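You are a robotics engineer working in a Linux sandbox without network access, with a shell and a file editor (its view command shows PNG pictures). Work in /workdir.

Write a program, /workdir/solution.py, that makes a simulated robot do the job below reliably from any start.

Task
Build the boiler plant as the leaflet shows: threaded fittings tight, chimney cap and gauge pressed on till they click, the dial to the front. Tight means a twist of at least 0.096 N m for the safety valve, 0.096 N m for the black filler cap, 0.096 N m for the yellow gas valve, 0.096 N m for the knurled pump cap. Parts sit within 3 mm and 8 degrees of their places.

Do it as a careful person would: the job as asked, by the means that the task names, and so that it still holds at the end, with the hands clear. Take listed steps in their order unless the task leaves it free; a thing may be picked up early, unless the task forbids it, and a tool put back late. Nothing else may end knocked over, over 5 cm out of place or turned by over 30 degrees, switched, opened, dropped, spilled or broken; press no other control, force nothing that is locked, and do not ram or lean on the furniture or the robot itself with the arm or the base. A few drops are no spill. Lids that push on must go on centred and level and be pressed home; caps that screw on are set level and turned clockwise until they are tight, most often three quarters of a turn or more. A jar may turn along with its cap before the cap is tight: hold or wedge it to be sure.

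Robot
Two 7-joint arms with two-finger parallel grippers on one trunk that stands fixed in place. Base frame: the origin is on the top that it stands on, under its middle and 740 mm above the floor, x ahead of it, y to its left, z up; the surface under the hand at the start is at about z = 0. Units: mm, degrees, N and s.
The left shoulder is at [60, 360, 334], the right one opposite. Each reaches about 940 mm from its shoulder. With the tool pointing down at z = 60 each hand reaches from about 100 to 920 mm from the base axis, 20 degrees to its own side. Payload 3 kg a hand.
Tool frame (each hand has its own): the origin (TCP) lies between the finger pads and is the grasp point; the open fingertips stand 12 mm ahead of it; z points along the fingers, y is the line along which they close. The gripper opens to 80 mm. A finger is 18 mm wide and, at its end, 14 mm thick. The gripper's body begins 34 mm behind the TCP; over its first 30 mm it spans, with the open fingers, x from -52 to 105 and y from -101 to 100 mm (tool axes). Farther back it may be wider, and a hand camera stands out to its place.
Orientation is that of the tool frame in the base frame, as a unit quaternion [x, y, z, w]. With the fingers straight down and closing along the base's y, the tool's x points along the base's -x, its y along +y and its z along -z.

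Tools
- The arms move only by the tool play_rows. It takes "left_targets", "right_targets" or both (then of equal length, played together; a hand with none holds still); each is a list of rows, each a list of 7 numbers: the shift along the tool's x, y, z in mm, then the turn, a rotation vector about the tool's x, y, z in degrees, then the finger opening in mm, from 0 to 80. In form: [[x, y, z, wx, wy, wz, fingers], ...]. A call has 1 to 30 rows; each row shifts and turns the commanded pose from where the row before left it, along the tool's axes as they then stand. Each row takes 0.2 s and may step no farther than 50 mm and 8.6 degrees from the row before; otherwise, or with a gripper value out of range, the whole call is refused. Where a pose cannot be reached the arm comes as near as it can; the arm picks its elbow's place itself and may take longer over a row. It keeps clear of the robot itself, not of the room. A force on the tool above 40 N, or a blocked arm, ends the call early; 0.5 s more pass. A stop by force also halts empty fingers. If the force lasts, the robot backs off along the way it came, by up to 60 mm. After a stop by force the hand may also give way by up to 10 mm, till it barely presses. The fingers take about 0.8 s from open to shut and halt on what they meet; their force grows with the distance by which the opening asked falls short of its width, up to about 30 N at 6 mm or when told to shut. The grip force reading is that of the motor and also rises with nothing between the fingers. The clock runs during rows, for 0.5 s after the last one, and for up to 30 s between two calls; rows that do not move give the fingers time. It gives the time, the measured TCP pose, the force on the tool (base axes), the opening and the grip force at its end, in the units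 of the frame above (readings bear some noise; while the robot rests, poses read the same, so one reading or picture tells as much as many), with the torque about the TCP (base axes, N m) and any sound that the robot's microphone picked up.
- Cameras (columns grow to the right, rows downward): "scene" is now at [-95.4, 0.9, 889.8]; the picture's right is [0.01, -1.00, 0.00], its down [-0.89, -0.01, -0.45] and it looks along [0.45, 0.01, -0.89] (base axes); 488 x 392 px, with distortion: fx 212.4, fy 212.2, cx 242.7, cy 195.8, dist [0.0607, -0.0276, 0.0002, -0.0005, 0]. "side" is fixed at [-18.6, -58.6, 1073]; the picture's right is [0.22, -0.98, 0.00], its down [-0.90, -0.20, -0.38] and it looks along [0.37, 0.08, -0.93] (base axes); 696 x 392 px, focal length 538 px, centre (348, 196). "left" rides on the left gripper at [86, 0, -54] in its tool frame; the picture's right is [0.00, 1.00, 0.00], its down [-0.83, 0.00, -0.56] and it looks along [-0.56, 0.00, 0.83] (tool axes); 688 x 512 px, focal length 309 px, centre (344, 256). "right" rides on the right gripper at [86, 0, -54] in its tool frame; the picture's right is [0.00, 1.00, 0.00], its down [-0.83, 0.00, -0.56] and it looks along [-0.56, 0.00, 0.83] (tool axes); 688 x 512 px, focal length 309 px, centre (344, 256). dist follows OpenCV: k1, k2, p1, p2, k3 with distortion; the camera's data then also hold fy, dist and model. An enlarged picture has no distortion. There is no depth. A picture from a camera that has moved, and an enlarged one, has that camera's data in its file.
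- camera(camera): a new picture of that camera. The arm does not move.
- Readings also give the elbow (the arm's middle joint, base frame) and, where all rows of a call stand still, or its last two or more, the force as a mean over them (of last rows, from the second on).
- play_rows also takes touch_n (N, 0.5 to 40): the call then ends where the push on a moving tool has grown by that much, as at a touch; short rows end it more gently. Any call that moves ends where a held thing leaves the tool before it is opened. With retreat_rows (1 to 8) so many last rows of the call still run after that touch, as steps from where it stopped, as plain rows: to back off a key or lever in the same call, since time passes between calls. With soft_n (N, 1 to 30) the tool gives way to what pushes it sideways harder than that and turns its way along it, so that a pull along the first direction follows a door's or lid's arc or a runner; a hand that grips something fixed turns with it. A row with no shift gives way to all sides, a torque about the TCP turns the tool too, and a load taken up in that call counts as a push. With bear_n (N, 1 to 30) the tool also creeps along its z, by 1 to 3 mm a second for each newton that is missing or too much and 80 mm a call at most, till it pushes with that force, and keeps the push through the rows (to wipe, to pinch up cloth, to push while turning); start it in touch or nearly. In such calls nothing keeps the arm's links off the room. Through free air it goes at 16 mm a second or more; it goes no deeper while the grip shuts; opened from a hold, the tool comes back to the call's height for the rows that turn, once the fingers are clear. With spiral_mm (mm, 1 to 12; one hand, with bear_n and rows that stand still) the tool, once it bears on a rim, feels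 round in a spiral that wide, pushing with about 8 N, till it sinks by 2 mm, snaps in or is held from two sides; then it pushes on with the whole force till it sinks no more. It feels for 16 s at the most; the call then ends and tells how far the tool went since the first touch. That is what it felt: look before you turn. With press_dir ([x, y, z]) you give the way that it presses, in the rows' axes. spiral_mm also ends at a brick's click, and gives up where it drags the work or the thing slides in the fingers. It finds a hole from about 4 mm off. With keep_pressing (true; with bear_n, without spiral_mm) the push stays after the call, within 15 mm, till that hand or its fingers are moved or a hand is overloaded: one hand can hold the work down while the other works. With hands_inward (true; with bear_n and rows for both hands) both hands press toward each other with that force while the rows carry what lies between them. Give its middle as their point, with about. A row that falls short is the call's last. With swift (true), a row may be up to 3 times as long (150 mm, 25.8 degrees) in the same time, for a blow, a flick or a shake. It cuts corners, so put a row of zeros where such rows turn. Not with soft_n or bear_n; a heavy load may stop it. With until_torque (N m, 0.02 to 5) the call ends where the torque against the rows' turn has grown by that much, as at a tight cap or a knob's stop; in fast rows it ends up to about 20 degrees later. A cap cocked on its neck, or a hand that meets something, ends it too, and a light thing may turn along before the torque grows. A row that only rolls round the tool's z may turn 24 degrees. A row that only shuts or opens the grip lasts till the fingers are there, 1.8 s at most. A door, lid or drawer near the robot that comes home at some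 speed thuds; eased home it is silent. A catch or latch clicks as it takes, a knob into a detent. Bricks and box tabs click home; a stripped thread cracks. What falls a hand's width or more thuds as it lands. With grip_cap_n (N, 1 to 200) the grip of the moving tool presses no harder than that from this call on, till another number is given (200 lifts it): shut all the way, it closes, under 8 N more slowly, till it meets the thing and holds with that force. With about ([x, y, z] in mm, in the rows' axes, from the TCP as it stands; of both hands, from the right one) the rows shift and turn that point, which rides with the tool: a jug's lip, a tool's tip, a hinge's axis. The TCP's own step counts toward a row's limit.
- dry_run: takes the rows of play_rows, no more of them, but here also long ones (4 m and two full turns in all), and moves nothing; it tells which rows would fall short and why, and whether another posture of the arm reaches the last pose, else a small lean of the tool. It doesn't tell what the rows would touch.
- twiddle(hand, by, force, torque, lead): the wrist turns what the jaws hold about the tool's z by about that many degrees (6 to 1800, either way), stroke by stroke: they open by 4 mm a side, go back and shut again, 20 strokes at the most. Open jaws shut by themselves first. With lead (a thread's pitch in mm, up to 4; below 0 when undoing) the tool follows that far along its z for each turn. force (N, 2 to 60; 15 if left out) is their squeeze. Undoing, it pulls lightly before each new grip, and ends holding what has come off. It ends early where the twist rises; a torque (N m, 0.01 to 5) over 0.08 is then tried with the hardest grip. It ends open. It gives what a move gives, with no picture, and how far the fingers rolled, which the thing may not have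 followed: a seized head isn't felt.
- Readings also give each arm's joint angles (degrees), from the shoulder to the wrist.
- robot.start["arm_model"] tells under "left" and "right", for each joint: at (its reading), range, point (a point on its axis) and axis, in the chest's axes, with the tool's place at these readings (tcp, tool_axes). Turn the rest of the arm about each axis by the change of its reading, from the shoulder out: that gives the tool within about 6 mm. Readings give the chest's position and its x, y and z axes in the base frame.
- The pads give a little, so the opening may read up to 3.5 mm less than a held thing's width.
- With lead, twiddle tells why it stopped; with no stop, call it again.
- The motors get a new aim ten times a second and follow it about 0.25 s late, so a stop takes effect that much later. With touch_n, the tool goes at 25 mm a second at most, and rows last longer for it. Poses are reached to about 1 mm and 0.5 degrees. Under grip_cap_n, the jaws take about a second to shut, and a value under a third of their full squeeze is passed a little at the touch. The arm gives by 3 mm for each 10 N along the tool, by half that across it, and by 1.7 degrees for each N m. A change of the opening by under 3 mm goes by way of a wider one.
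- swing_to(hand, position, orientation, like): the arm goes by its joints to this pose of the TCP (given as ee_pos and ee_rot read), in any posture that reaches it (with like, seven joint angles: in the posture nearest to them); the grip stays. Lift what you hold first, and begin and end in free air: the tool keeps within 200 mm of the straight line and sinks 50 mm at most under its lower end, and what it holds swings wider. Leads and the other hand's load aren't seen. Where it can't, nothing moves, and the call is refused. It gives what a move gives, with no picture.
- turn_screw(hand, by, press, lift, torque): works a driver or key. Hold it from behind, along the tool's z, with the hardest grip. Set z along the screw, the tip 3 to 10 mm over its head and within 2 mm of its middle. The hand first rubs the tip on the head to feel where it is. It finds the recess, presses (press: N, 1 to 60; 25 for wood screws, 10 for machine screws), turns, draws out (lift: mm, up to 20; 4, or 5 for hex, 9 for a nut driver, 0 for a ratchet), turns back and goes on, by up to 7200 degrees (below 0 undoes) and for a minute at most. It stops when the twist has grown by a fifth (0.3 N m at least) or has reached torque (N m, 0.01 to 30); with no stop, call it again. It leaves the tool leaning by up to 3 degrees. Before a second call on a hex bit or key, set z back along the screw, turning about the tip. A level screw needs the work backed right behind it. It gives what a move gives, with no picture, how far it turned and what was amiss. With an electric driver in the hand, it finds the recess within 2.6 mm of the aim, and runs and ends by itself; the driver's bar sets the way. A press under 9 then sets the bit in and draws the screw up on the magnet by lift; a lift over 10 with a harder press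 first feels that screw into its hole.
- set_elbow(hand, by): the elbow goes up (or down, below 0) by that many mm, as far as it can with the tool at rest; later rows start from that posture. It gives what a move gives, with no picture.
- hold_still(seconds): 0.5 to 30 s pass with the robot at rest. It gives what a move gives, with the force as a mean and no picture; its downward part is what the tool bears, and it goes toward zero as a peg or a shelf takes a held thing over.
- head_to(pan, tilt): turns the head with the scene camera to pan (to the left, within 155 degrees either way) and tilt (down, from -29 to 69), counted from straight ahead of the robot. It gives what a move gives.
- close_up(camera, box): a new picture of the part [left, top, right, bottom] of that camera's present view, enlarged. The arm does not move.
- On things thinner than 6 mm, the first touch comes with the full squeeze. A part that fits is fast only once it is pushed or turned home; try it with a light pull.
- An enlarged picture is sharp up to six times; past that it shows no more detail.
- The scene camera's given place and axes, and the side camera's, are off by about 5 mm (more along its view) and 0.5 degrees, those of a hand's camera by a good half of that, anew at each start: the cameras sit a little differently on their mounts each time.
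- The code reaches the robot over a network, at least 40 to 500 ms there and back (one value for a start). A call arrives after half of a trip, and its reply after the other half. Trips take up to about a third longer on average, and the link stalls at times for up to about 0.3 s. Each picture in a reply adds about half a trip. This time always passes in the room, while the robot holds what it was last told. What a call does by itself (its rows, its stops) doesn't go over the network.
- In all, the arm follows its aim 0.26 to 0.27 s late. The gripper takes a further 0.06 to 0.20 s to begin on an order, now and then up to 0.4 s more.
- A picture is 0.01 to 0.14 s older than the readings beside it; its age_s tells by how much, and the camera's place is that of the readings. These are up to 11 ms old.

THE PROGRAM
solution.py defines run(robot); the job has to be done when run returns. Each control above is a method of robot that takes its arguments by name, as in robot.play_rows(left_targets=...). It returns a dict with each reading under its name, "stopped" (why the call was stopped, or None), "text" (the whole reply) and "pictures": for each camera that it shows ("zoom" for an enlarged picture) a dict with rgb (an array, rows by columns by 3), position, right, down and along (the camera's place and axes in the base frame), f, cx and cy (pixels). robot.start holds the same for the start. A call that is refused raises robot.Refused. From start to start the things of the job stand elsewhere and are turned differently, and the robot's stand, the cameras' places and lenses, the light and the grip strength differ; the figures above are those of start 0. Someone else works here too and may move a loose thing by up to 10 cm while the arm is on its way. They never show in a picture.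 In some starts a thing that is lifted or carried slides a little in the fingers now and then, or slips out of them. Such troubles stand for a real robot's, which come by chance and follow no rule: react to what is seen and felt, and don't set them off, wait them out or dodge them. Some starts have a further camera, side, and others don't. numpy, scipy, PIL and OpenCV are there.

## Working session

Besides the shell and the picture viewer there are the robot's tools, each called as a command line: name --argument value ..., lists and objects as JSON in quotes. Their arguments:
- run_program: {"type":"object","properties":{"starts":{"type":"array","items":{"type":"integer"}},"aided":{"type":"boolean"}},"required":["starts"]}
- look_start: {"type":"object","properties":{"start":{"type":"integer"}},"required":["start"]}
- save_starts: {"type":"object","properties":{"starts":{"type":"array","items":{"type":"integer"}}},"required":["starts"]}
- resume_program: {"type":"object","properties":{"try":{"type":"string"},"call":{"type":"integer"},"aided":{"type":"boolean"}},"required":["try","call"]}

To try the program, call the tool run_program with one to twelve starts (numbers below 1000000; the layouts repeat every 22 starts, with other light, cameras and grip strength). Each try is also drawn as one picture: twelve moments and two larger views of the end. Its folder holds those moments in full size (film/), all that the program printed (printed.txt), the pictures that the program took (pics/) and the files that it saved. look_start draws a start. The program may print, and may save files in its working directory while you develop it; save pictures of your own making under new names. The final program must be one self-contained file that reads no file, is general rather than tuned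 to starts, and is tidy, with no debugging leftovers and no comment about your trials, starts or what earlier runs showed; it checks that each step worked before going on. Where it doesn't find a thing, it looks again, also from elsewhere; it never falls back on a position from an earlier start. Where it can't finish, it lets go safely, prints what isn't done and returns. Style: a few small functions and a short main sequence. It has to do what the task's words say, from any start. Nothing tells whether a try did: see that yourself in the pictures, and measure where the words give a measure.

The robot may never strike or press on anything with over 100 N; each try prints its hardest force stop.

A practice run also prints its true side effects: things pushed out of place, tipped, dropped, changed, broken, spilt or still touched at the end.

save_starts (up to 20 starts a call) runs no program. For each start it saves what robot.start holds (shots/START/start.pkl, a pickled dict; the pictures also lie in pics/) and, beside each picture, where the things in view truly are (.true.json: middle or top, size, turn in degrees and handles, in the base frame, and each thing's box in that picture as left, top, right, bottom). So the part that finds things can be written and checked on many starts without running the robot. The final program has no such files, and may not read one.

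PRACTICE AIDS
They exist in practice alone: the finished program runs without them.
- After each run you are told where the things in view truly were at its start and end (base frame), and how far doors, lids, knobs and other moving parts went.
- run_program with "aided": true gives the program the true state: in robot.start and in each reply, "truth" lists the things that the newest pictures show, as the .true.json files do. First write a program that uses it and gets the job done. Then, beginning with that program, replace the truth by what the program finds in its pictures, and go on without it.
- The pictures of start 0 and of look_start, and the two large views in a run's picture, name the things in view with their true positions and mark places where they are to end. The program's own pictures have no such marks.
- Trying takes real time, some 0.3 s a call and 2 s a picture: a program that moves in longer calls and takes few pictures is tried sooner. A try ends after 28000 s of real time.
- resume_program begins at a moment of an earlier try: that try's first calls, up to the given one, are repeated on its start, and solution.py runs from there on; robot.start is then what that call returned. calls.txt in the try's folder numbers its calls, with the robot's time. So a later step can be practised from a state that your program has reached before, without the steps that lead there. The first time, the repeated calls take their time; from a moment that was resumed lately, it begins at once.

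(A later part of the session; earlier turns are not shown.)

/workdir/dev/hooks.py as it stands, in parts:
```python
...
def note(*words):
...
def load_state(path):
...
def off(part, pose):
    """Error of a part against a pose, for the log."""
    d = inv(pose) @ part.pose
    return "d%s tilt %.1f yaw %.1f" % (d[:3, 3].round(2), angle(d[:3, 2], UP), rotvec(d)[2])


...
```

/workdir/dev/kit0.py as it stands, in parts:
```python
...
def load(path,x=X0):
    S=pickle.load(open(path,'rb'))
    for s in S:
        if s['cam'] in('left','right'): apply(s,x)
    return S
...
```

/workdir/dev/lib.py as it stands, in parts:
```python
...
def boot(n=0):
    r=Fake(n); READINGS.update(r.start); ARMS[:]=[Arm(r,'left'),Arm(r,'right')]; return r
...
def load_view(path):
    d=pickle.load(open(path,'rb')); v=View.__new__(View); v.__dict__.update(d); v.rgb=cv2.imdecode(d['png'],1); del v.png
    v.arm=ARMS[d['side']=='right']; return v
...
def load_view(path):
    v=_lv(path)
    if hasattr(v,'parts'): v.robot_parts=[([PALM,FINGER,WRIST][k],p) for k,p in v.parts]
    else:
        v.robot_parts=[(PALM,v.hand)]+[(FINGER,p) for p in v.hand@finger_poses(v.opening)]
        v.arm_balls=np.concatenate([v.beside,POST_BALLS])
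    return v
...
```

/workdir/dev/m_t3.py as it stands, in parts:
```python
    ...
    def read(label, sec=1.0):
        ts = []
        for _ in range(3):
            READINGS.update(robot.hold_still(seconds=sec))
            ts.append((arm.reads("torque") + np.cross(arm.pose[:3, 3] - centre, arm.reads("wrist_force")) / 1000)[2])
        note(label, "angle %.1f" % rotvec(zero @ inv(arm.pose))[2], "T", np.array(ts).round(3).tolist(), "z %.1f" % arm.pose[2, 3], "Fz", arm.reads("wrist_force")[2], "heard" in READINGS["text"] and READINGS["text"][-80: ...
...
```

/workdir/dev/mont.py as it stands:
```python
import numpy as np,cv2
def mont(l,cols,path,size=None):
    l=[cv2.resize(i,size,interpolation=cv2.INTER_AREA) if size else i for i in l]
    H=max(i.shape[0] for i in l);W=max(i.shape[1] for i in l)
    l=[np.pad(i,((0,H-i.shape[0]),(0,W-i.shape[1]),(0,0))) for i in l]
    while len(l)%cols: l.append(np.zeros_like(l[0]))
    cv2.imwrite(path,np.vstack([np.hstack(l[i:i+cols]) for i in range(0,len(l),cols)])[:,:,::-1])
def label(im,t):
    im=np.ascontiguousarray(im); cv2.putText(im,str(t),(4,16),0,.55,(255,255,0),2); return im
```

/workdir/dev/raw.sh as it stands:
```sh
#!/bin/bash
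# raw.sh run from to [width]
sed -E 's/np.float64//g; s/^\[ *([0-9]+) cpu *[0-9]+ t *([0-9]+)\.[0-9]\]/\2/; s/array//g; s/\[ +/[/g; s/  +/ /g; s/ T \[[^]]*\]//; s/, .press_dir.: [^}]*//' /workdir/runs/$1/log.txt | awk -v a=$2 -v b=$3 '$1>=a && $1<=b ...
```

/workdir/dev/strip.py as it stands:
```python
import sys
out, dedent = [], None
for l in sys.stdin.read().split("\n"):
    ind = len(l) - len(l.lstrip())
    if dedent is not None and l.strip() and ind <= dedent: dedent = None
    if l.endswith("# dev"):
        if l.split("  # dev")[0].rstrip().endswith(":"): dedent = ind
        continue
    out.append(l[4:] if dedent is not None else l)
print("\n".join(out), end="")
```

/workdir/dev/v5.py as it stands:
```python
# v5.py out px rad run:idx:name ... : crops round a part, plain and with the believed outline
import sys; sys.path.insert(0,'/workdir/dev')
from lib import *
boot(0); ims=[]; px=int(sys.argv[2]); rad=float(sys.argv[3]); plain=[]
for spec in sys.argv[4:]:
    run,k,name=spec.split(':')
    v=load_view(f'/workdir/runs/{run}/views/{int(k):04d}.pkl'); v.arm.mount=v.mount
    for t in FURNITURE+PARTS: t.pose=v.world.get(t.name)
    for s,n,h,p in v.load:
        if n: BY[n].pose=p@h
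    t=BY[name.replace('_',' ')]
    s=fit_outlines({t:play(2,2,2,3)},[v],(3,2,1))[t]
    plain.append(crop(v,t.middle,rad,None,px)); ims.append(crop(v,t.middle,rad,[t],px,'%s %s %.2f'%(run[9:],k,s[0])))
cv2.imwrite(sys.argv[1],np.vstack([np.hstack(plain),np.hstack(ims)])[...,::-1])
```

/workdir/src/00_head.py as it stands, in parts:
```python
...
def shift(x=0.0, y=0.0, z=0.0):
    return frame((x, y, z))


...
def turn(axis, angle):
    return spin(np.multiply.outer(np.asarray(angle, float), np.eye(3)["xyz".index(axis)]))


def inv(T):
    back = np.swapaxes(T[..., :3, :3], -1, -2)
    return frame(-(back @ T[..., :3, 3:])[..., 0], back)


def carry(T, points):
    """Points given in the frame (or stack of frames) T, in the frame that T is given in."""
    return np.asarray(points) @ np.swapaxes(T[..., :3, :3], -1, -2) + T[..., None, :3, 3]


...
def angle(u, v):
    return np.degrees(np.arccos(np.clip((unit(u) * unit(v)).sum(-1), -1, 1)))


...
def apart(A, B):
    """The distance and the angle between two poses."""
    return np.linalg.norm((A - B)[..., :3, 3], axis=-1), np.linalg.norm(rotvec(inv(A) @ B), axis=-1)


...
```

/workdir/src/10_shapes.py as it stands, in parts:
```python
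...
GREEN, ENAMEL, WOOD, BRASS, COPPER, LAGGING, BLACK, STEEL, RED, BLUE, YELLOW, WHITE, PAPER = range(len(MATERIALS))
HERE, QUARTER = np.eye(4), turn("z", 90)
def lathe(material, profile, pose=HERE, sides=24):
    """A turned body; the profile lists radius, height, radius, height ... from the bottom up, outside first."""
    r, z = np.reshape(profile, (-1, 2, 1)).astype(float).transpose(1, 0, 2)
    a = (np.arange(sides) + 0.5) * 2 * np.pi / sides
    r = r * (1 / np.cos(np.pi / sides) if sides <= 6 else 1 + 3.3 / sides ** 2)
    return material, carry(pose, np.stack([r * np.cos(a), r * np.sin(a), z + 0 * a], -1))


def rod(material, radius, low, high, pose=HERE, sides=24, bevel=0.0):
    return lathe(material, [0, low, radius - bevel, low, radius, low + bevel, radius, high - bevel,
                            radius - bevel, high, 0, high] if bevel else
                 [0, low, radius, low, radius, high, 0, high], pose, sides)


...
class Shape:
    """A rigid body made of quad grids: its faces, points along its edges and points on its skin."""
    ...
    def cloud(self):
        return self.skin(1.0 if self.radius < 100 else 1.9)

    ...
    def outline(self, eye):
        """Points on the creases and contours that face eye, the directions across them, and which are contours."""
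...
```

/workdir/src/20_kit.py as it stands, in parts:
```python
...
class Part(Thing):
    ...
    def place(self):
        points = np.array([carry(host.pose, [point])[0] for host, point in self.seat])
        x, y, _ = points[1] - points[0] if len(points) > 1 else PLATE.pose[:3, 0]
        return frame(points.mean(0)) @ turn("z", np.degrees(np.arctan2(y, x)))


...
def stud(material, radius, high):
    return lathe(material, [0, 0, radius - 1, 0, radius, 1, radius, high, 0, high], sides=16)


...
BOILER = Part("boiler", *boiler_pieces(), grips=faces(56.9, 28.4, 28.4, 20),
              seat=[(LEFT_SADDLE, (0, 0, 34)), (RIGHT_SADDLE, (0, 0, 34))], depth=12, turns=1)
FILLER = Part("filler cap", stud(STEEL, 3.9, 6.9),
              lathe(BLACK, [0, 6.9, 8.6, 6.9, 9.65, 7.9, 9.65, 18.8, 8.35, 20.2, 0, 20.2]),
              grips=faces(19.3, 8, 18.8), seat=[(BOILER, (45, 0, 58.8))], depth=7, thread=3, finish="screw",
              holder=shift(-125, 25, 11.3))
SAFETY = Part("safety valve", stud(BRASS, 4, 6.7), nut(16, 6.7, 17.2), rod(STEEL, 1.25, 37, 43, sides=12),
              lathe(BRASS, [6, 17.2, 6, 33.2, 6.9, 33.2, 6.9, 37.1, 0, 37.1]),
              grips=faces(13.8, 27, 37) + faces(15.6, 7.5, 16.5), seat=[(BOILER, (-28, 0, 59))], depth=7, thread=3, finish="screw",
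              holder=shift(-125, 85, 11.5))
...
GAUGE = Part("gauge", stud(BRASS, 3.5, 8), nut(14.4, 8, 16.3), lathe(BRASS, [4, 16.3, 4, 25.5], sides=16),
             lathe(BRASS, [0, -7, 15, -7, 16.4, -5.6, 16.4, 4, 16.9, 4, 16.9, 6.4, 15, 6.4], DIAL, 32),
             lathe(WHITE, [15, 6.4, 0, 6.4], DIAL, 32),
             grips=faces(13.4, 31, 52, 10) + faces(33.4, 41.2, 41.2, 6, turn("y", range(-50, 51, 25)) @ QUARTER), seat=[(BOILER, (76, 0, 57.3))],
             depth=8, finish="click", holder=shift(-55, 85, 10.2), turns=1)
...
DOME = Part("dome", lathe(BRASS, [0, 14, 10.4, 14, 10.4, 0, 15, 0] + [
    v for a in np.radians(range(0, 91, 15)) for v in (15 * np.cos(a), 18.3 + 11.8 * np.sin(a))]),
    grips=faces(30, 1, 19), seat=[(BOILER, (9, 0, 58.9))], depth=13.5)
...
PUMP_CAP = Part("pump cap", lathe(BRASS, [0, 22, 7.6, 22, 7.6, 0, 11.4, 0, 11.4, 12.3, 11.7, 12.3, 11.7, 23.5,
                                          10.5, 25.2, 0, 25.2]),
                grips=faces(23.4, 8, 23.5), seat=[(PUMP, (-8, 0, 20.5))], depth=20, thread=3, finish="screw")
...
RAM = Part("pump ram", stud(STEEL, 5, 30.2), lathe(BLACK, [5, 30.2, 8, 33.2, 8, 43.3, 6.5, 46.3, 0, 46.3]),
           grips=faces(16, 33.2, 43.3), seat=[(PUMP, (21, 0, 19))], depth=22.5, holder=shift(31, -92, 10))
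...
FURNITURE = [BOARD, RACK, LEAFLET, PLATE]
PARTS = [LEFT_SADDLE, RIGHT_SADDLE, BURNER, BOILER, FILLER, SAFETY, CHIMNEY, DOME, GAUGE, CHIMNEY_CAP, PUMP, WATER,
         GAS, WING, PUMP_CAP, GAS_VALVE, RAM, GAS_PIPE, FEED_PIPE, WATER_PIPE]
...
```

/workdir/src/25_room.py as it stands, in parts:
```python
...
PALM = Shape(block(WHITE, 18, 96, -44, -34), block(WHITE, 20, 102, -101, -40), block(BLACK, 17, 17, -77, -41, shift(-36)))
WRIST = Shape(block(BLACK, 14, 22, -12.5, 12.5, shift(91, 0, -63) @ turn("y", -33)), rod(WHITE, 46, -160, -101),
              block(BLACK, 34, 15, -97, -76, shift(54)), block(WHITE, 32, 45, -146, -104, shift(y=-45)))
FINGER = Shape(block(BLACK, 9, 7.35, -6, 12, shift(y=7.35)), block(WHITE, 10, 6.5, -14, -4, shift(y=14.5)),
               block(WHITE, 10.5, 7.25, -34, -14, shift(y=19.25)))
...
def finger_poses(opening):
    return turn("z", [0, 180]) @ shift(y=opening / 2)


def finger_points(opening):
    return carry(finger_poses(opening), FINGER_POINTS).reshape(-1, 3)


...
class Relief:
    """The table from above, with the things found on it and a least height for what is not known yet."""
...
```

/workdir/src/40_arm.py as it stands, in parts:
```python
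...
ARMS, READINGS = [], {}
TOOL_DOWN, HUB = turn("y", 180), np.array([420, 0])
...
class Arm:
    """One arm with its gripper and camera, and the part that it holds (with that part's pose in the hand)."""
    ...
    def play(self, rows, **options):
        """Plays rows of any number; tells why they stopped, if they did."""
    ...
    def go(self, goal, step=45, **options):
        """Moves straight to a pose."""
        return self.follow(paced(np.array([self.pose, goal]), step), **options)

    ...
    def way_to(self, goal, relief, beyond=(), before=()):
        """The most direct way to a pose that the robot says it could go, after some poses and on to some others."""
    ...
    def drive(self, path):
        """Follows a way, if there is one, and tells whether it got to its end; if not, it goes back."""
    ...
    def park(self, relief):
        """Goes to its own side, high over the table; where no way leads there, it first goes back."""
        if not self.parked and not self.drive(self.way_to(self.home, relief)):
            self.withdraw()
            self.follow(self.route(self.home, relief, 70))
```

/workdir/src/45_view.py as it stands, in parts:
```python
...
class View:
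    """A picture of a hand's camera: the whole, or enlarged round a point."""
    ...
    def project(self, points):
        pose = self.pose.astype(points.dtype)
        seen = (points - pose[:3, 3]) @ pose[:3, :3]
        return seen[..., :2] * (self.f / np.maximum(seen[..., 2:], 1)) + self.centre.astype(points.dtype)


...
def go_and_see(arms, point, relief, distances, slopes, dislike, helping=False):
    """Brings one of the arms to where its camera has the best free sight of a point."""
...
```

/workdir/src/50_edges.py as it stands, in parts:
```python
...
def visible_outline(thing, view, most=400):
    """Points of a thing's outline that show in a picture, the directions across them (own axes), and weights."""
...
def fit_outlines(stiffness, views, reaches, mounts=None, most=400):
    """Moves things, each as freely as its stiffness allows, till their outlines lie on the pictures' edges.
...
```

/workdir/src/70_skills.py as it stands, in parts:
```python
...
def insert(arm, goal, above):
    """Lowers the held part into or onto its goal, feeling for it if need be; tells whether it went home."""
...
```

View /workdir/tmp/a.png

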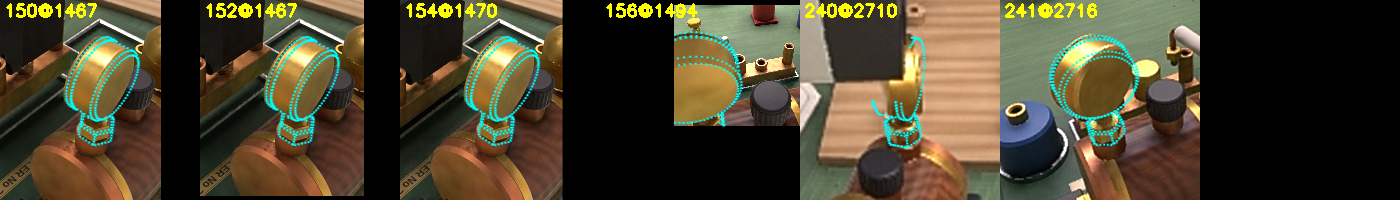

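```bash
cd /workdir; export OMP_NUM_THREADS=1 OPENBLAS_NUM_THREADS=1; dev/raw.sh 028_start32 2660 2712 170; cat > dev/y4.py <<'E'
import sys,re; sys.path.insert(0,'/workdir/dev')
from lib import *
from scipy.spatial import cKDTree
boot(0)
v=load_view('/workdir/runs/028_start32/views/0237.pkl')
for t in FURNITURE+PARTS: t.pose=v.world.get(t.name)
print(v.hand)
P=np.concatenate([PALM.cloud,WRIST.cloud,finger_points(12)])
for dz in (0,-5,-10,-13,-15):
    H=shift(z=dz)@v.hand
    for t in (GAUGE,FILLER,DOME,SAFETY,BOILER,PUMP_CAP,RAM):
        d,i=cKDTree(carry(t.pose,t.shape.cloud)).query(carry(H,P))
        if d.min()<12: print(dz,t.name,d.min().round(1),P[d.argmin()].round(), t.shape.cloud[i[d.argmin()]].round())
E
python3 dev/y4.py
```

```text
2661 play l 6 {'touch_n': 5} [182.4 -254.1 44.2] F [0.7 0.3 -0.4] w 27.7 
2662 play l 1 [182.5 -254. 44.3] F [-0.1 -0.1 0.3] w 11.0 
2662 gripped white pipe 11.0 11.90 -0.04 1.70 1.17 25.8
2664 play l 8 {'touch_n': 12} [182.6 -253.9 68.8] F [0.5 0.3 0.1] w 11.0 
2670 play l 22 [363.3 64.5 119.5] F [0.6 -0.1 0.1] w 11.0 
2670 travel left 2.17 0.23 [-26. 56. 77. 126. -52. 87. -91.]
2672 play l 5 {'touch_n': 4} [362.8 65.2 111.2] F [-0.9 -0.6 0.6] w 11.0 
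2672 view 236 left f 486 [459.44 47.53 141.71]
2672 sight white pipe 0.42 93 1 9 [-0.12 -0.13 0.57] [-1.32 0.04 2.29] | 0.00 d[0. 0. 0.] tilt 0.0 yaw 0.0 | 0.36 d[0.45 -0.12 0.03] tilt 0.1 yaw 0.1
2675 play l 4 [362.4 64.1 105.3] F [-0.5 0.3 -0.7] w 11.0 
2675 view 237 left f 479 [459.5 46.9 135.67]
2675 sight white pipe 0.46 45 1 1 [-0.47 0.02 0.68] [-0.37 0.21 0.09] | 0.00 d[0. 0. 0.] tilt 0.0 yaw 0.0 | 0.39 d[0.22 -0.03 0.02] tilt 0.0 yaw -0.1
2677 play l 4 [363.7 63.4 103.2] F [-1.8 0.2 2.7] w 11.0 
2679 play l 9 {'touch_n': 5} [363.2 63.1 100.9] F [-1.6 -0.5 1. ] w 11.0 row 4: touch; 
2679 lowered white pipe [-0.03 -0.89 8.54]
2691 play l 10 {'bear_n': 8, 'spiral_mm': 3} [364.2 65.7 94.1] F [-1. 2.1 0.4] w 11.1 row 10: it sank and bears again, or is held from two sides; the left tool went since
2691 spiral white pipe [0.97 1.71 1.74]
2693 play l 1 [364.3 64.5 94. ] F [-0.7 -0.4 0.1] w 17.1 
2695 play l 5 [370.7 54.9 113.9] F [0.1 -0.2 -0.2] w 17.1 
2695 CHECKPOINT 1221 white pipe False rss 274
2699 play l 13 [374.9 64. 202.8] F [0.5 -0.1 0.6] w 17.1 
2699 travel left 1.21 0.41 [-50. 63. 97. 140. -61. 76. -109.]
2699 view 238 left f 909 [462.14 38.4 251.48]
2705 play l 24 [341.3 83.5 203.9] F [-0.2 0. -0.1] w 17.1 
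2705 travel left 0.85 0.46 [-77. 32. 116. 156. -45. 42. 32.]
2705 view 239 left f 917 [279.5 147.7 252.95]
2705 SITS NOT white pipe 0.16 [0.1 -0.25 0.22] [0.97 0.32 1.5 ]
2705 choose white pipe [354.07 67.61 69.65] tilt 3 0.19 1.41 0.03 t3 | 0.11 0.59 -0.05 t162
2705 TROUBLE the white pipe is not where it was
2710 play l 11 [357.1 126.7 283. ] F [0.1 -0.3 0. ] w 17.1 
2710 travel left 1.98 0.32 [-82. 52. 122. 152. -46. 66. -2.]
2710 view 240 left f 309 [336.63 211.78 334.91]
[[  0.97   0.02  -0.26 362.4 ]
 [  0.13  -0.88   0.45  64.1 ]
 [ -0.22  -0.47  -0.86 105.3 ]
 [  0.     0.     0.     1.  ]]
0 gauge 10.1 [  20.   62. -101.] [ 5. -6. 57.]
0 boiler 8.4 [ 20. 102. -40.] [ 88. -25.  40.]
-5 gauge 9.5 [  20.   53. -101.] [-2. -6. 58.]
-5 dome 10.8 [ 72.  15. -60.] [-11.   8.  23.]
-5 boiler 6.4 [ 20. 100. -40.] [ 88. -26.  39.]
-10 gauge 8.2 [  25.   38. -101.] [-11.  -6.  54.]
-10 dome 8.7 [ 72.  11. -60.] [-13.   7.  21.]
-10 boiler 5.0 [ 20. 100. -40.] [ 88. -27.  36.]
-13 gauge 6.2 [  27.   38. -101.] [-13.  -6.  53.]
-13 dome 7.8 [ 72.   7. -60.] [-13.   6.  21.]
-13 boiler 4.2 [ 20.  98. -44.] [ 88. -27.  36.]
-15 gauge 5.0 [  27.   38. -101.] [-13.  -6.  52.]
-15 dome 7.5 [ 72.   7. -60.] [-14.   6.  21.]
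-15 boiler 3.8 [ 20.  98. -44.] [ 88. -27.  34.]
```

```bash
cd /workdir; ls dev runs | tr '\n' ' '; cat build.sh; cat dev/m_marks.py
```

```text
#!/bin/bash
# build.sh [extra file]: dev build with hooks; build.sh final: tidy build
cd /workdir
if [ "$1" = final ]; then cat src/*.py | python3 dev/strip.py > solution.py
else cat src/*.py dev/hooks.py $1 > solution.py; fi
python3 -m py_compile solution.py && wc -l solution.py


def run(robot):
    READINGS.update(robot.start)
    ARMS[:] = [Arm(robot, "left"), Arm(robot, "right")]
    n = int(_os.getcwd().split("start")[-1])
    load_state(f"/workdir/data/state{n}.pkl")
    want = PLATE.pose[:3, :3] @ np.array([0.15, -1, 0.6] if n == 11 else [0.1, -0.3, 1])
    arm = go_and_see([ARMS[1]], PLATE.middle + 55 * UP, Relief(), [230], [32, 70], lambda s, e: angle(s, want) / 5)
    View(arm)
```

```bash
cd /workdir; cat > dev/m_hand.py <<'E'


def run(robot):
    READINGS.update(robot.start)
    ARMS[:] = [Arm(robot, "left"), Arm(robot, "right")]
    load_state("/workdir/data/state0.pkl")
    left, right = ARMS
    relief = Relief(floor=100)
    left.park(relief)
    right.opening = 20
    base = shift(420, -60, 260)
    right.drive(right.way_to(base @ TOOL_DOWN, relief))
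    point = np.array([420, -60, 345.0])
    arm = go_and_see([left], point, relief, [300], [5], lambda s, e: angle(s, np.array([0.2, 1, 0])) / 5, helping=True)
    for yaw in (135, 90, 45, 0, -45, -90, -135, -180):
        right.go(base @ turn("z", yaw) @ TOOL_DOWN)
        note("yaw", yaw, apart(right.pose, base @ turn("z", yaw) @ TOOL_DOWN))
        View(left, point, 130)
E
./build.sh dev/m_hand.py
```

```text
2075 solution.py
```

run_program --starts '[0]'

```text
start 0: the program ran to its end; ended at 37 s after 22 calls; force stops 0; side effects: none; picture: runs/030_start0/film.png
truly, at the start (base frame, mm): boiler bedplate middle [380.0, 0.0, 7.0], turned -90.0 degrees; ceramic burner middle [328.0, 331.0, 34.0], turned -78.0 degrees; boiler saddle middle [209.0, 385.0, 33.0], turned -59.0 degrees; boiler saddle middle [161.0, 154.0, 23.0], turned 131.0 degrees; copper boiler middle [479.0, 322.0, 47.0], turned -78.0 degrees; steam dome middle [154.0, -150.0, 15.0], turned 99.0 degrees; black chimney middle [270.0, 191.0, 40.0], turned -78.0 degrees; red gas tank middle [355.0, 454.0, 31.0], turned -19.0 degrees; blue water tank middle [167.0, 248.0, 24.0], turned -126.0 degrees; hand pump middle [405.0, 352.0, 34.0], turned -78.0 degrees; wing valve middle [177.0, -283.0, 10.0], turned -138.0 degrees; pump ram middle [387.0, -352.0, 34.0], turned -9.0 degrees; yellow gas pipe middle [351.0, 123.0, 15.0], turned 99.0 degrees; white feed pipe middle [501.0, -32.0, 21.0], turned -104.0 degrees; blue water pipe middle [486.0, -315.0, 20.0], turned 166.0 degrees; safety valve middle [379.0, -473.0, 22.0], turned -77.0 degrees
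truly, at the end (base frame, mm): boiler bedplate middle [380.0, 0.0, 7.0], turned -90.0 degrees; ceramic burner middle [328.0, 331.0, 34.0], turned -78.0 degrees; boiler saddle middle [209.0, 385.0, 33.0], turned -59.0 degrees; boiler saddle middle [161.0, 154.0, 23.0], turned 131.0 degrees; copper boiler middle [479.0, 322.0, 47.0], turned -78.0 degrees; steam dome middle [154.0, -150.0, 15.0], turned 99.0 degrees; black chimney middle [270.0, 191.0, 40.0], turned -78.0 degrees; red gas tank middle [355.0, 454.0, 31.0], turned -19.0 degrees; blue water tank middle [167.0, 248.0, 24.0], turned -126.0 degrees; hand pump middle [405.0, 352.0, 34.0], turned -78.0 degrees; wing valve middle [177.0, -283.0, 10.0], turned -138.0 degrees; pump ram middle [387.0, -352.0, 34.0], turned -9.0 degrees; yellow gas pipe middle [351.0, 123.0, 15.0], turned 99.0 degrees; white feed pipe middle [501.0, -32.0, 21.0], turned -104.0 degrees; blue water pipe middle [486.0, -315.0, 20.0], turned 166.0 degrees; safety valve middle [379.0, -473.0, 22.0], turned -77.0 degrees
```

```bash
cd /workdir; export OMP_NUM_THREADS=1 OPENBLAS_NUM_THREADS=1; grep yaw runs/030_start0/log.txt | cut -c1-120; cat > dev/h1.py <<'E'
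import sys,re; sys.path.insert(0,'/workdir/dev')
from lib import *
boot(0); ims=[]
for k in map(int,sys.argv[1:]):
    v=load_view(f'/workdir/runs/030_start0/views/{k:04d}.pkl'); v.arm.mount=v.mount
    H=[p for s,n,h,p in v.load if s=='right'][0]
    im=v.rgb.copy()
    for sh,T in [(PALM,H),(WRIST,H)]+[(FINGER,p) for p in H@finger_poses(20)]:
        p,_,_=sh.outline(carry(inv(T),[v.eye])[0])
        for u in v.project(carry(T,p)): cv2.circle(im,tuple(int(round(x*8)) for x in u),5,(255,0,0),-1,16,3)
    ims.append(label(im[:,90:600].copy(),str(k)))
c=3
while len(ims)%c: ims.append(ims[0]*0)
cv2.imwrite('tmp/a.png',np.vstack([np.hstack(ims[i:i+c]) for i in range(0,len(ims),c)])[...,::-1])
E
python3 dev/h1.py 0 1 2 3 5 7
```

```text
[  17 cpu   1 t  17.1] yaw 135 (np.float64(2.487971060924944), np.float64(0.16445934557862177))
[  22 cpu   1 t  20.0] yaw 90 (np.float64(0.5477225575051662), np.float64(0.3970151702257884))
[  26 cpu   1 t  23.0] yaw 45 (np.float64(1.7204650534085375), np.float64(0.028225297635007966))
[  30 cpu   1 t  26.0] yaw 0 (np.float64(0.7681145747868597), np.float64(0.2562340885739357))
[  34 cpu   1 t  28.9] yaw -45 (np.float64(1.0816653826392082), np.float64(0.23086146344056285))
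[  38 cpu   1 t  32.0] yaw -90 (np.float64(1.2569805089976578), np.float64(0.19850818081256716))
[  43 cpu   1 t  34.6] yaw -135 (np.float64(0.8124038404635848), np.float64(13.000466697525924))
[  46 cpu   1 t  36.3] yaw -180 (np.float64(0.5477225575051662), np.float64(58.15424221045534))
```

View /workdir/tmp/a.png

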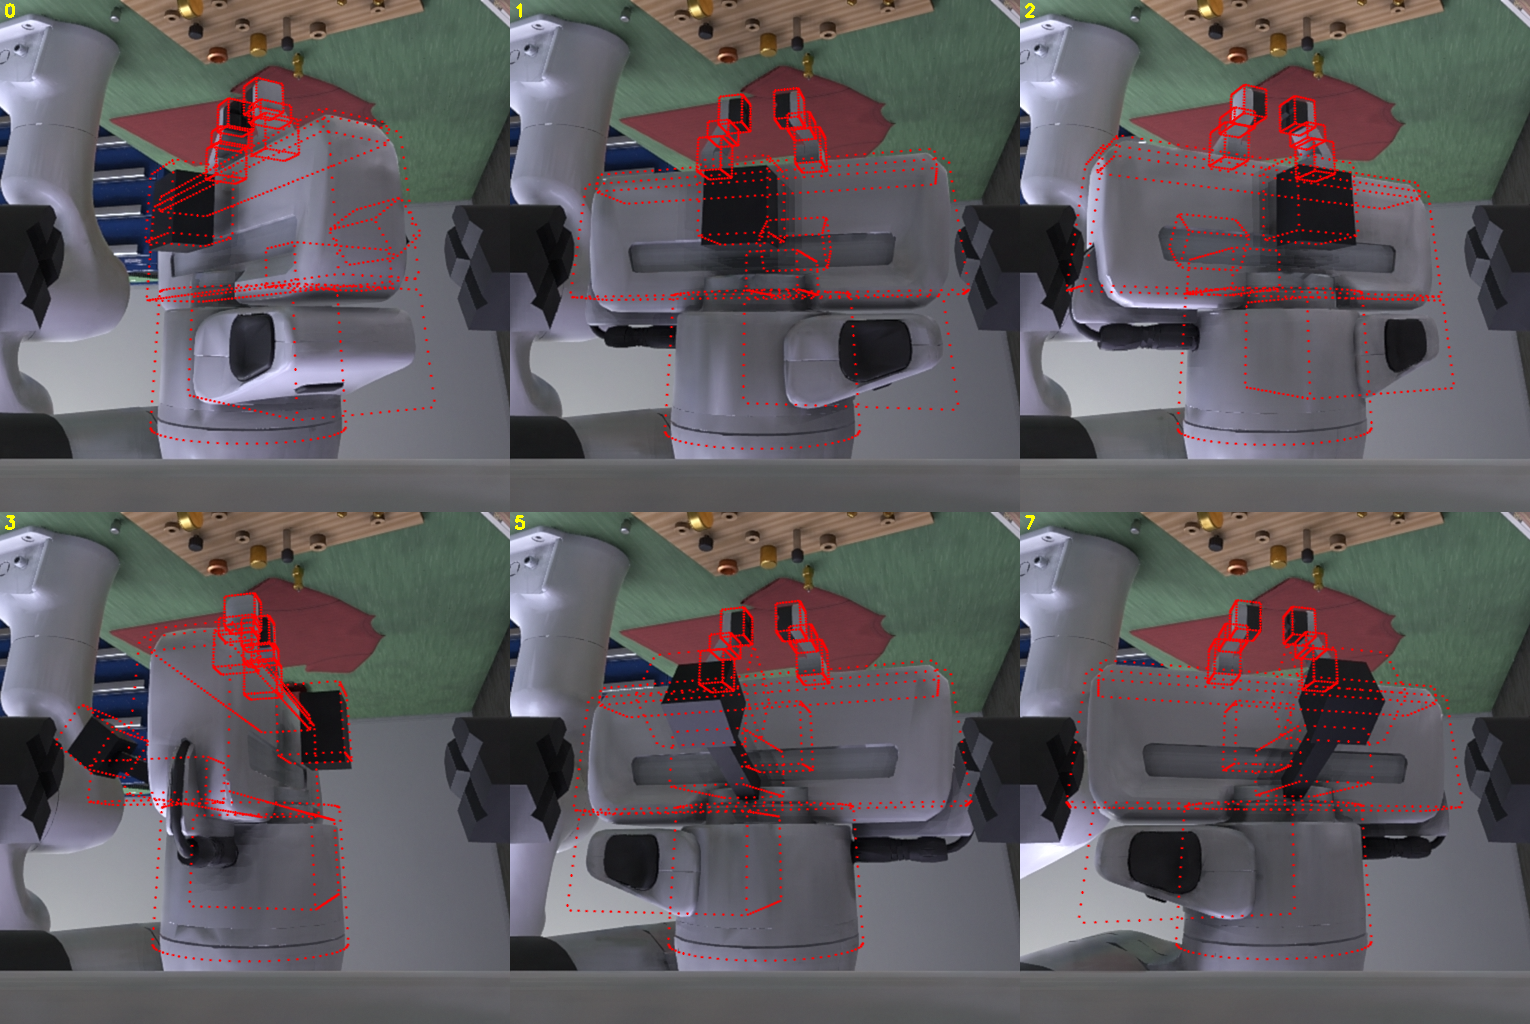

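```bash
cd /workdir; export OMP_NUM_THREADS=1 OPENBLAS_NUM_THREADS=1; grep -E "t26(7[0-9]|9[0-9])\." runs/028_start32/log.txt | grep play | cut -c18-330; cat > dev/y4.py <<'E'
import sys,re; sys.path.insert(0,'/workdir/dev')
from lib import *
from scipy.spatial import cKDTree
boot(0)
run='028_start32'
times={int(m[2]):float(m[1]) for m in re.finditer(r't *([0-9.]+)\] view (\d+)',open(f'/workdir/runs/{run}/log.txt').read())}
P=np.concatenate([PALM.cloud,WRIST.cloud,finger_points(12)])[::5]
for k in range(156,240):
    d=pickle.load(open(f'/workdir/runs/{run}/views/{k:04d}.pkl','rb'))
    tree=cKDTree(carry(d['world']['gauge'],GAUGE.shape.cloud))
    dd,i=tree.query(carry(d['hand'],P))
    if dd.min()<45: print(k,times[k],d['side'],d['hand'][:3,3].round(),dd.min().round(1),P[dd.argmin()].round())
E
python3 dev/y4.py
```

```text
70.5]   play l 22  [363.3  64.5 119.5] F [ 0.6 -0.1  0.1] T [-0.03 -0.01  0.  ] w 11.0 
72.4]   play l 5 {'touch_n': 4} [362.8  65.2 111.2] F [-0.9 -0.6  0.6] T [ 0.01 -0.02  0.01] w 11.0 
75.0]   play l 4  [362.4  64.1 105.3] F [-0.5  0.3 -0.7] T [0.04 0.02 0.  ] w 11.0 
77.3]   play l 4  [363.7  63.4 103.2] F [-1.8  0.2  2.7] T [-0.26 -0.23 -0.19] w 11.0 
79.0]   play l 9 {'touch_n': 5} [363.2  63.1 100.9] F [-1.6 -0.5  1. ] T [-0.04 -0.16 -0.21] w 11.0 row 4: touch; 
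91.8]   play l 10 {'bear_n': 8, 'spiral_mm': 3, 'press_dir': [0.2102015055402521, 0.4680137711122714, 0.8583579889054928]} [364.2  65.7  94.1] F [-1.   2.1  0.4] T [-0.02 -0.17  0.01] w 11.1 row 10: it sank and bears again, or is held from two sides;  the left tool went since the first touch: [0.9, 2.6, -6.9] he
93.3]   play l 1  [364.3  64.5  94. ] F [-0.7 -0.4  0.1] T [-0.01 -0.09 -0.08] w 17.1 
95.1]   play l 5  [370.7  54.9 113.9] F [ 0.1 -0.2 -0.2] T [-0.03 -0.01 -0.04] w 17.1 
99.1]   play l 13  [374.9  64.  202.8] F [ 0.5 -0.1  0.6] T [ 0.   -0.01 -0.02] w 17.1 
156 1494.4 left [375.  12. 163.] 39.1 [ 10.  18. -14.]
161 1538.1 right [322. -63.  53.] 18.5 [ -32.  -86. -104.]
163 1541.8 right [321. -66.  46.] 18.4 [ -32.  -86. -104.]
165 1559.0 right [330. -79. 160.] 38.4 [  3. -95. -34.]
166 1564.7 right [345. -23. 155.] 24.5 [ 18.  68. -34.]
186 1708.7 left [359.  33. 153.] 39.2 [ 18.  58. -34.]
196 1797.5 left [362.  33. 162.] 42.0 [ 18.  58. -34.]
197 1832.8 left [312.  18.  78.] 26.9 [ 20. 102. -42.]
217 2518.7 right [323.   2. 106.] 20.9 [ 93. -22. -47.]
219 2522.0 right [323.   4. 100.] 18.9 [100. -22. -51.]
236 2672.4 left [363.  65. 111.] 12.8 [ 20.  68. -94.]
237 2675.0 left [362.  64. 105.] 10.1 [  20.   60. -101.]
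```

```bash
cd /workdir; export OMP_NUM_THREADS=1 OPENBLAS_NUM_THREADS=1; cat > dev/y5.py <<'E'
# gauge model variants: support and yaw scatter
import sys,re; sys.path.insert(0,'/workdir/dev')
from lib import *
boot(0)
data=[]
for run in sorted(glob.glob('/workdir/runs/028_start*')):
    if run[-2:] in ('26',): continue
    vs=[]
    for p in sorted(glob.glob(run+'/views/*.pkl')):
        d=pickle.load(open(p,'rb'))
        if d['world'].get('gauge') is None or d['world'].get('boiler') is None or d['f']<400: continue
        for t in FURNITURE+PARTS: t.pose=d['world'].get(t.name)
        if apart(GAUGE.pose,GAUGE.place)[0]>5: continue
        v=load_view(p); v.arm.mount=v.mount
        if run[-2:]=='32' and v.number<200 or run[-2:]=='24' and v.number>276: continue
        if len(visible_outline(GAUGE,v,400)[0])>150: vs.append(v)
    vs=vs[:2]+vs[2:][-2:]
    for t in FURNITURE+PARTS: t.pose=vs[0].world.get(t.name)
    best=[]
    for yaw in (-6,0,6,25):
        GAUGE.pose=GAUGE.place@turn('z',yaw)
        best.append((fit_outlines({GAUGE:play(1.5,1,0.5,8)},vs,(3,2,1))[GAUGE][0],yaw,GAUGE.pose))
    s,_,pose=max(best); GAUGE.pose=pose
    print(run[-7:],[v.number for v in vs],'%.2f'%s,off(GAUGE,GAUGE.place))
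    data.append((run,[v.number for v in vs],pose))
pickle.dump(data,open('/workdir/tmp/gauge.pkl','wb'))
E
python3 dev/y5.py; python3 dev/v5.py tmp/a.png 380 26 028_start22:136:gauge 028_start27:135:gauge 028_start30:130:gauge 028_start32:136:gauge 2>&1 | tail -1
```

```text
start22 [135, 136, 248, 250] 0.35 d[0.11 0.27 0.05] tilt 0.4 yaw 1.2
start24 [143, 144, 275, 276] 0.24 d[ 1.13 -0.04  0.04] tilt 0.5 yaw -0.5
start27 [135, 136] 0.31 d[-0.96 -0.28 -0.15] tilt 0.1 yaw 0.6
start30 [144, 145, 281] 0.34 d[ 0.3  -0.49 -0.33] tilt 0.5 yaw 0.0
start31 [144, 145, 161, 163] 0.27 d[ 0.16  0.05 -1.15] tilt 0.3 yaw -1.4
start32 [244, 245] 0.40 d[ 0.4  -0.17  0.48] tilt 0.2 yaw 26.6
start34 [127, 128] 0.35 d[-0.04 -0.4  -0.54] tilt 0.2 yaw 0.6
start35 [133, 134, 154, 234] 0.37 d[ 0.26 -0.21 -0.82] tilt 0.2 yaw 2.4
start37 [174, 175, 305, 306] 0.31 d[ 0.31  1.05 -0.62] tilt 0.5 yaw -0.2
start40 [129, 131, 141, 258] 0.23 d[-0.31 -0.38 -0.67] tilt 0.5 yaw -1.9
start41 [131, 155, 242, 244] 0.27 d[ 0.12 -0.92 -0.53] tilt 0.1 yaw 0.7
```

```bash
cd /workdir; export OMP_NUM_THREADS=1 OPENBLAS_NUM_THREADS=1; python3 dev/v5.py tmp/a.png 380 22 028_start22:136:gauge 028_start27:135:gauge 028_start32:245:gauge 028_start35:134:gauge 2>&1 | tail -1
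```

```text
(no output)
```

View /workdir/tmp/a.png

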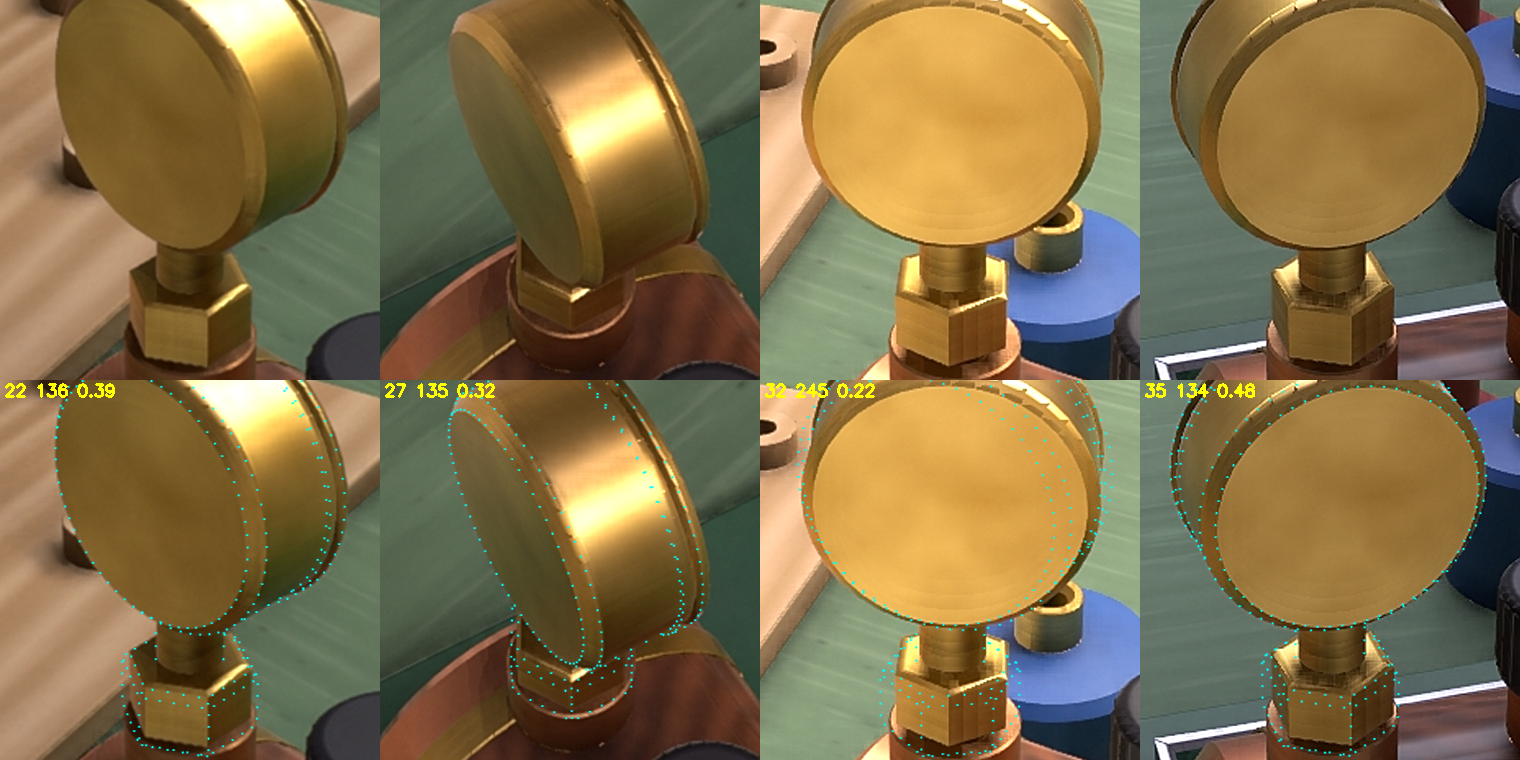

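```bash
cd /workdir; export OMP_NUM_THREADS=1 OPENBLAS_NUM_THREADS=1; cat > dev/y6.py <<'E'
import sys,re; sys.path.insert(0,'/workdir/dev')
from lib import *
boot(0)
data=[[run,[load_view(f'{run}/views/{k:04d}.pkl') for k in ks[:3]],pose] for run,ks,pose in pickle.load(open('/workdir/tmp/gauge.pkl','rb'))]
def model(p):
    D=shift(z=p['h'])@turn('x',90)
    return Shape(stud(BRASS,3.5,8),rod(BRASS,p['nut']/2,p['n0'],p['n1'],HERE,6,p['nb']),lathe(BRASS,[p['neck'],p['n1'],p['neck'],25.5],sides=16),
      lathe(BRASS,[0,p['back'],p['R']-p['bev'],p['back'],p['R'],p['back']+p['bev'],p['R'],p['step'],p['R2'],p['step'],p['R2'],p['front'],p['Rd'],p['front']],D,32),
      lathe(WHITE,[p['Rd'],p['front'],0,p['front']],D,32))
def score(p,keep=False):
    GAUGE.shape=model(p); out=[]
    for d in data:
        run,vs,pose=d
        for v in vs: v.arm.mount=v.mount
        for t in FURNITURE+PARTS: t.pose=vs[0].world.get(t.name)
        GAUGE.pose=pose
        out.append(fit_outlines({GAUGE:play(1.5,1,0.5,4)},vs,(2,1),most=250)[GAUGE][0])
        if keep: d[2]=GAUGE.pose; print(run[-7:],'%.2f'%out[-1],off(GAUGE,GAUGE.place))
    return np.mean(out)
p=dict(h=41.2,nut=13.2,n0=8,n1=16.3,nb=0.6,neck=3.8,back=-7,R=16.4,bev=1.4,step=5,R2=16.9,front=6.4,Rd=15)
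best=score(p,True); print(best)
for rnd,st in enumerate((0.6,0.3,0.2)):
    for k in p:
        if k=='Rd': continue
        for s in (st,-st):
            moved=False
            while True:
                q=dict(p); q[k]+=s
                if q['nb']<0.05 or q['R2']<q['R']+0.05: break
                v=score(q)
                if v>best+0.0007: best,p,moved=v,q,True
                else: break
            if moved: break
    print(rnd,best,{k:round(v,2) for k,v in p.items()},flush=True)
    best=score(p,rnd==2)
E
time python3 dev/y6.py
```

```text
start22 0.41 d[-0.24  0.39  0.12] tilt 0.4 yaw 0.5
start24 0.29 d[ 1.51  0.34 -0.06] tilt 0.7 yaw 1.0
start27 0.35 d[-1.11 -0.18 -0.11] tilt 0.3 yaw 0.6
start30 0.42 d[ 0.3  -0.13 -0.28] tilt 0.6 yaw -1.4
start31 0.36 d[-0.02 -0.31 -1.21] tilt 0.3 yaw -1.1
start32 0.42 d[0.32 0.1  0.6 ] tilt 0.3 yaw 26.6
start34 0.39 d[-0.07 -0.24 -0.61] tilt 0.2 yaw -0.5
start35 0.46 d[ 0.29 -0.03 -0.7 ] tilt 0.2 yaw 2.5
start37 0.36 d[ 0.36  1.53 -0.35] tilt 0.4 yaw 0.3
start40 0.30 d[-0.28 -0.34 -0.62] tilt 0.4 yaw -3.8
start41 0.30 d[ 0.06 -0.63 -0.44] tilt 0.1 yaw -0.1
0.3690556447652355
0 0.4478378649330645 {'h': 40.0, 'nut': 13.2, 'n0': 8, 'n1': 16.3, 'nb': 0.6, 'neck': 3.8, 'back': -7, 'R': 16.4, 'bev': 1.4, 'step': 5.6, 'R2': 16.9, 'front': 6.4, 'Rd': 15}
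1 0.45551875877787323 {'h': 40.0, 'nut': 12.9, 'n0': 8, 'n1': 16.0, 'nb': 0.6, 'neck': 3.8, 'back': -7, 'R': 16.4, 'bev': 1.4, 'step': 5.9, 'R2': 16.9, 'front': 6.4, 'Rd': 15}
2 0.4599104535528339 {'h': 40.0, 'nut': 12.9, 'n0': 7.8, 'n1': 16.0, 'nb': 0.6, 'neck': 3.8, 'back': -7, 'R': 16.4, 'bev': 1.4, 'step': 5.7, 'R2': 16.9, 'front': 6.4, 'Rd': 15}
start22 0.44 d[-0.38  0.59  1.26] tilt 0.6 yaw -0.1
start24 0.35 d[1.55 0.39 1.05] tilt 0.6 yaw 1.8
start27 0.48 d[-1.03 -0.21  0.9 ] tilt 0.2 yaw 0.7
start30 0.47 d[ 0.18 -0.06  0.87] tilt 0.6 yaw -2.1
start31 0.43 d[-0.5  -0.29 -0.57] tilt 0.3 yaw -1.3
start32 0.58 d[0.1  0.43 1.84] tilt 0.2 yaw 25.5
start34 0.55 d[-0.12  0.07  0.53] tilt 0.3 yaw -2.4
start35 0.53 d[ 0.21 -0.06  0.4 ] tilt 0.3 yaw 2.7
start37 0.44 d[0.33 1.68 0.75] tilt 0.5 yaw 0.5
start40 0.37 d[-0.15 -0.31  0.21] tilt 0.4 yaw -3.9
start41 0.43 d[ 0.11 -0.47  0.64] tilt 0.1 yaw -0.1
real	0m35.764s
user	0m35.651s
sys	0m0.104s
```

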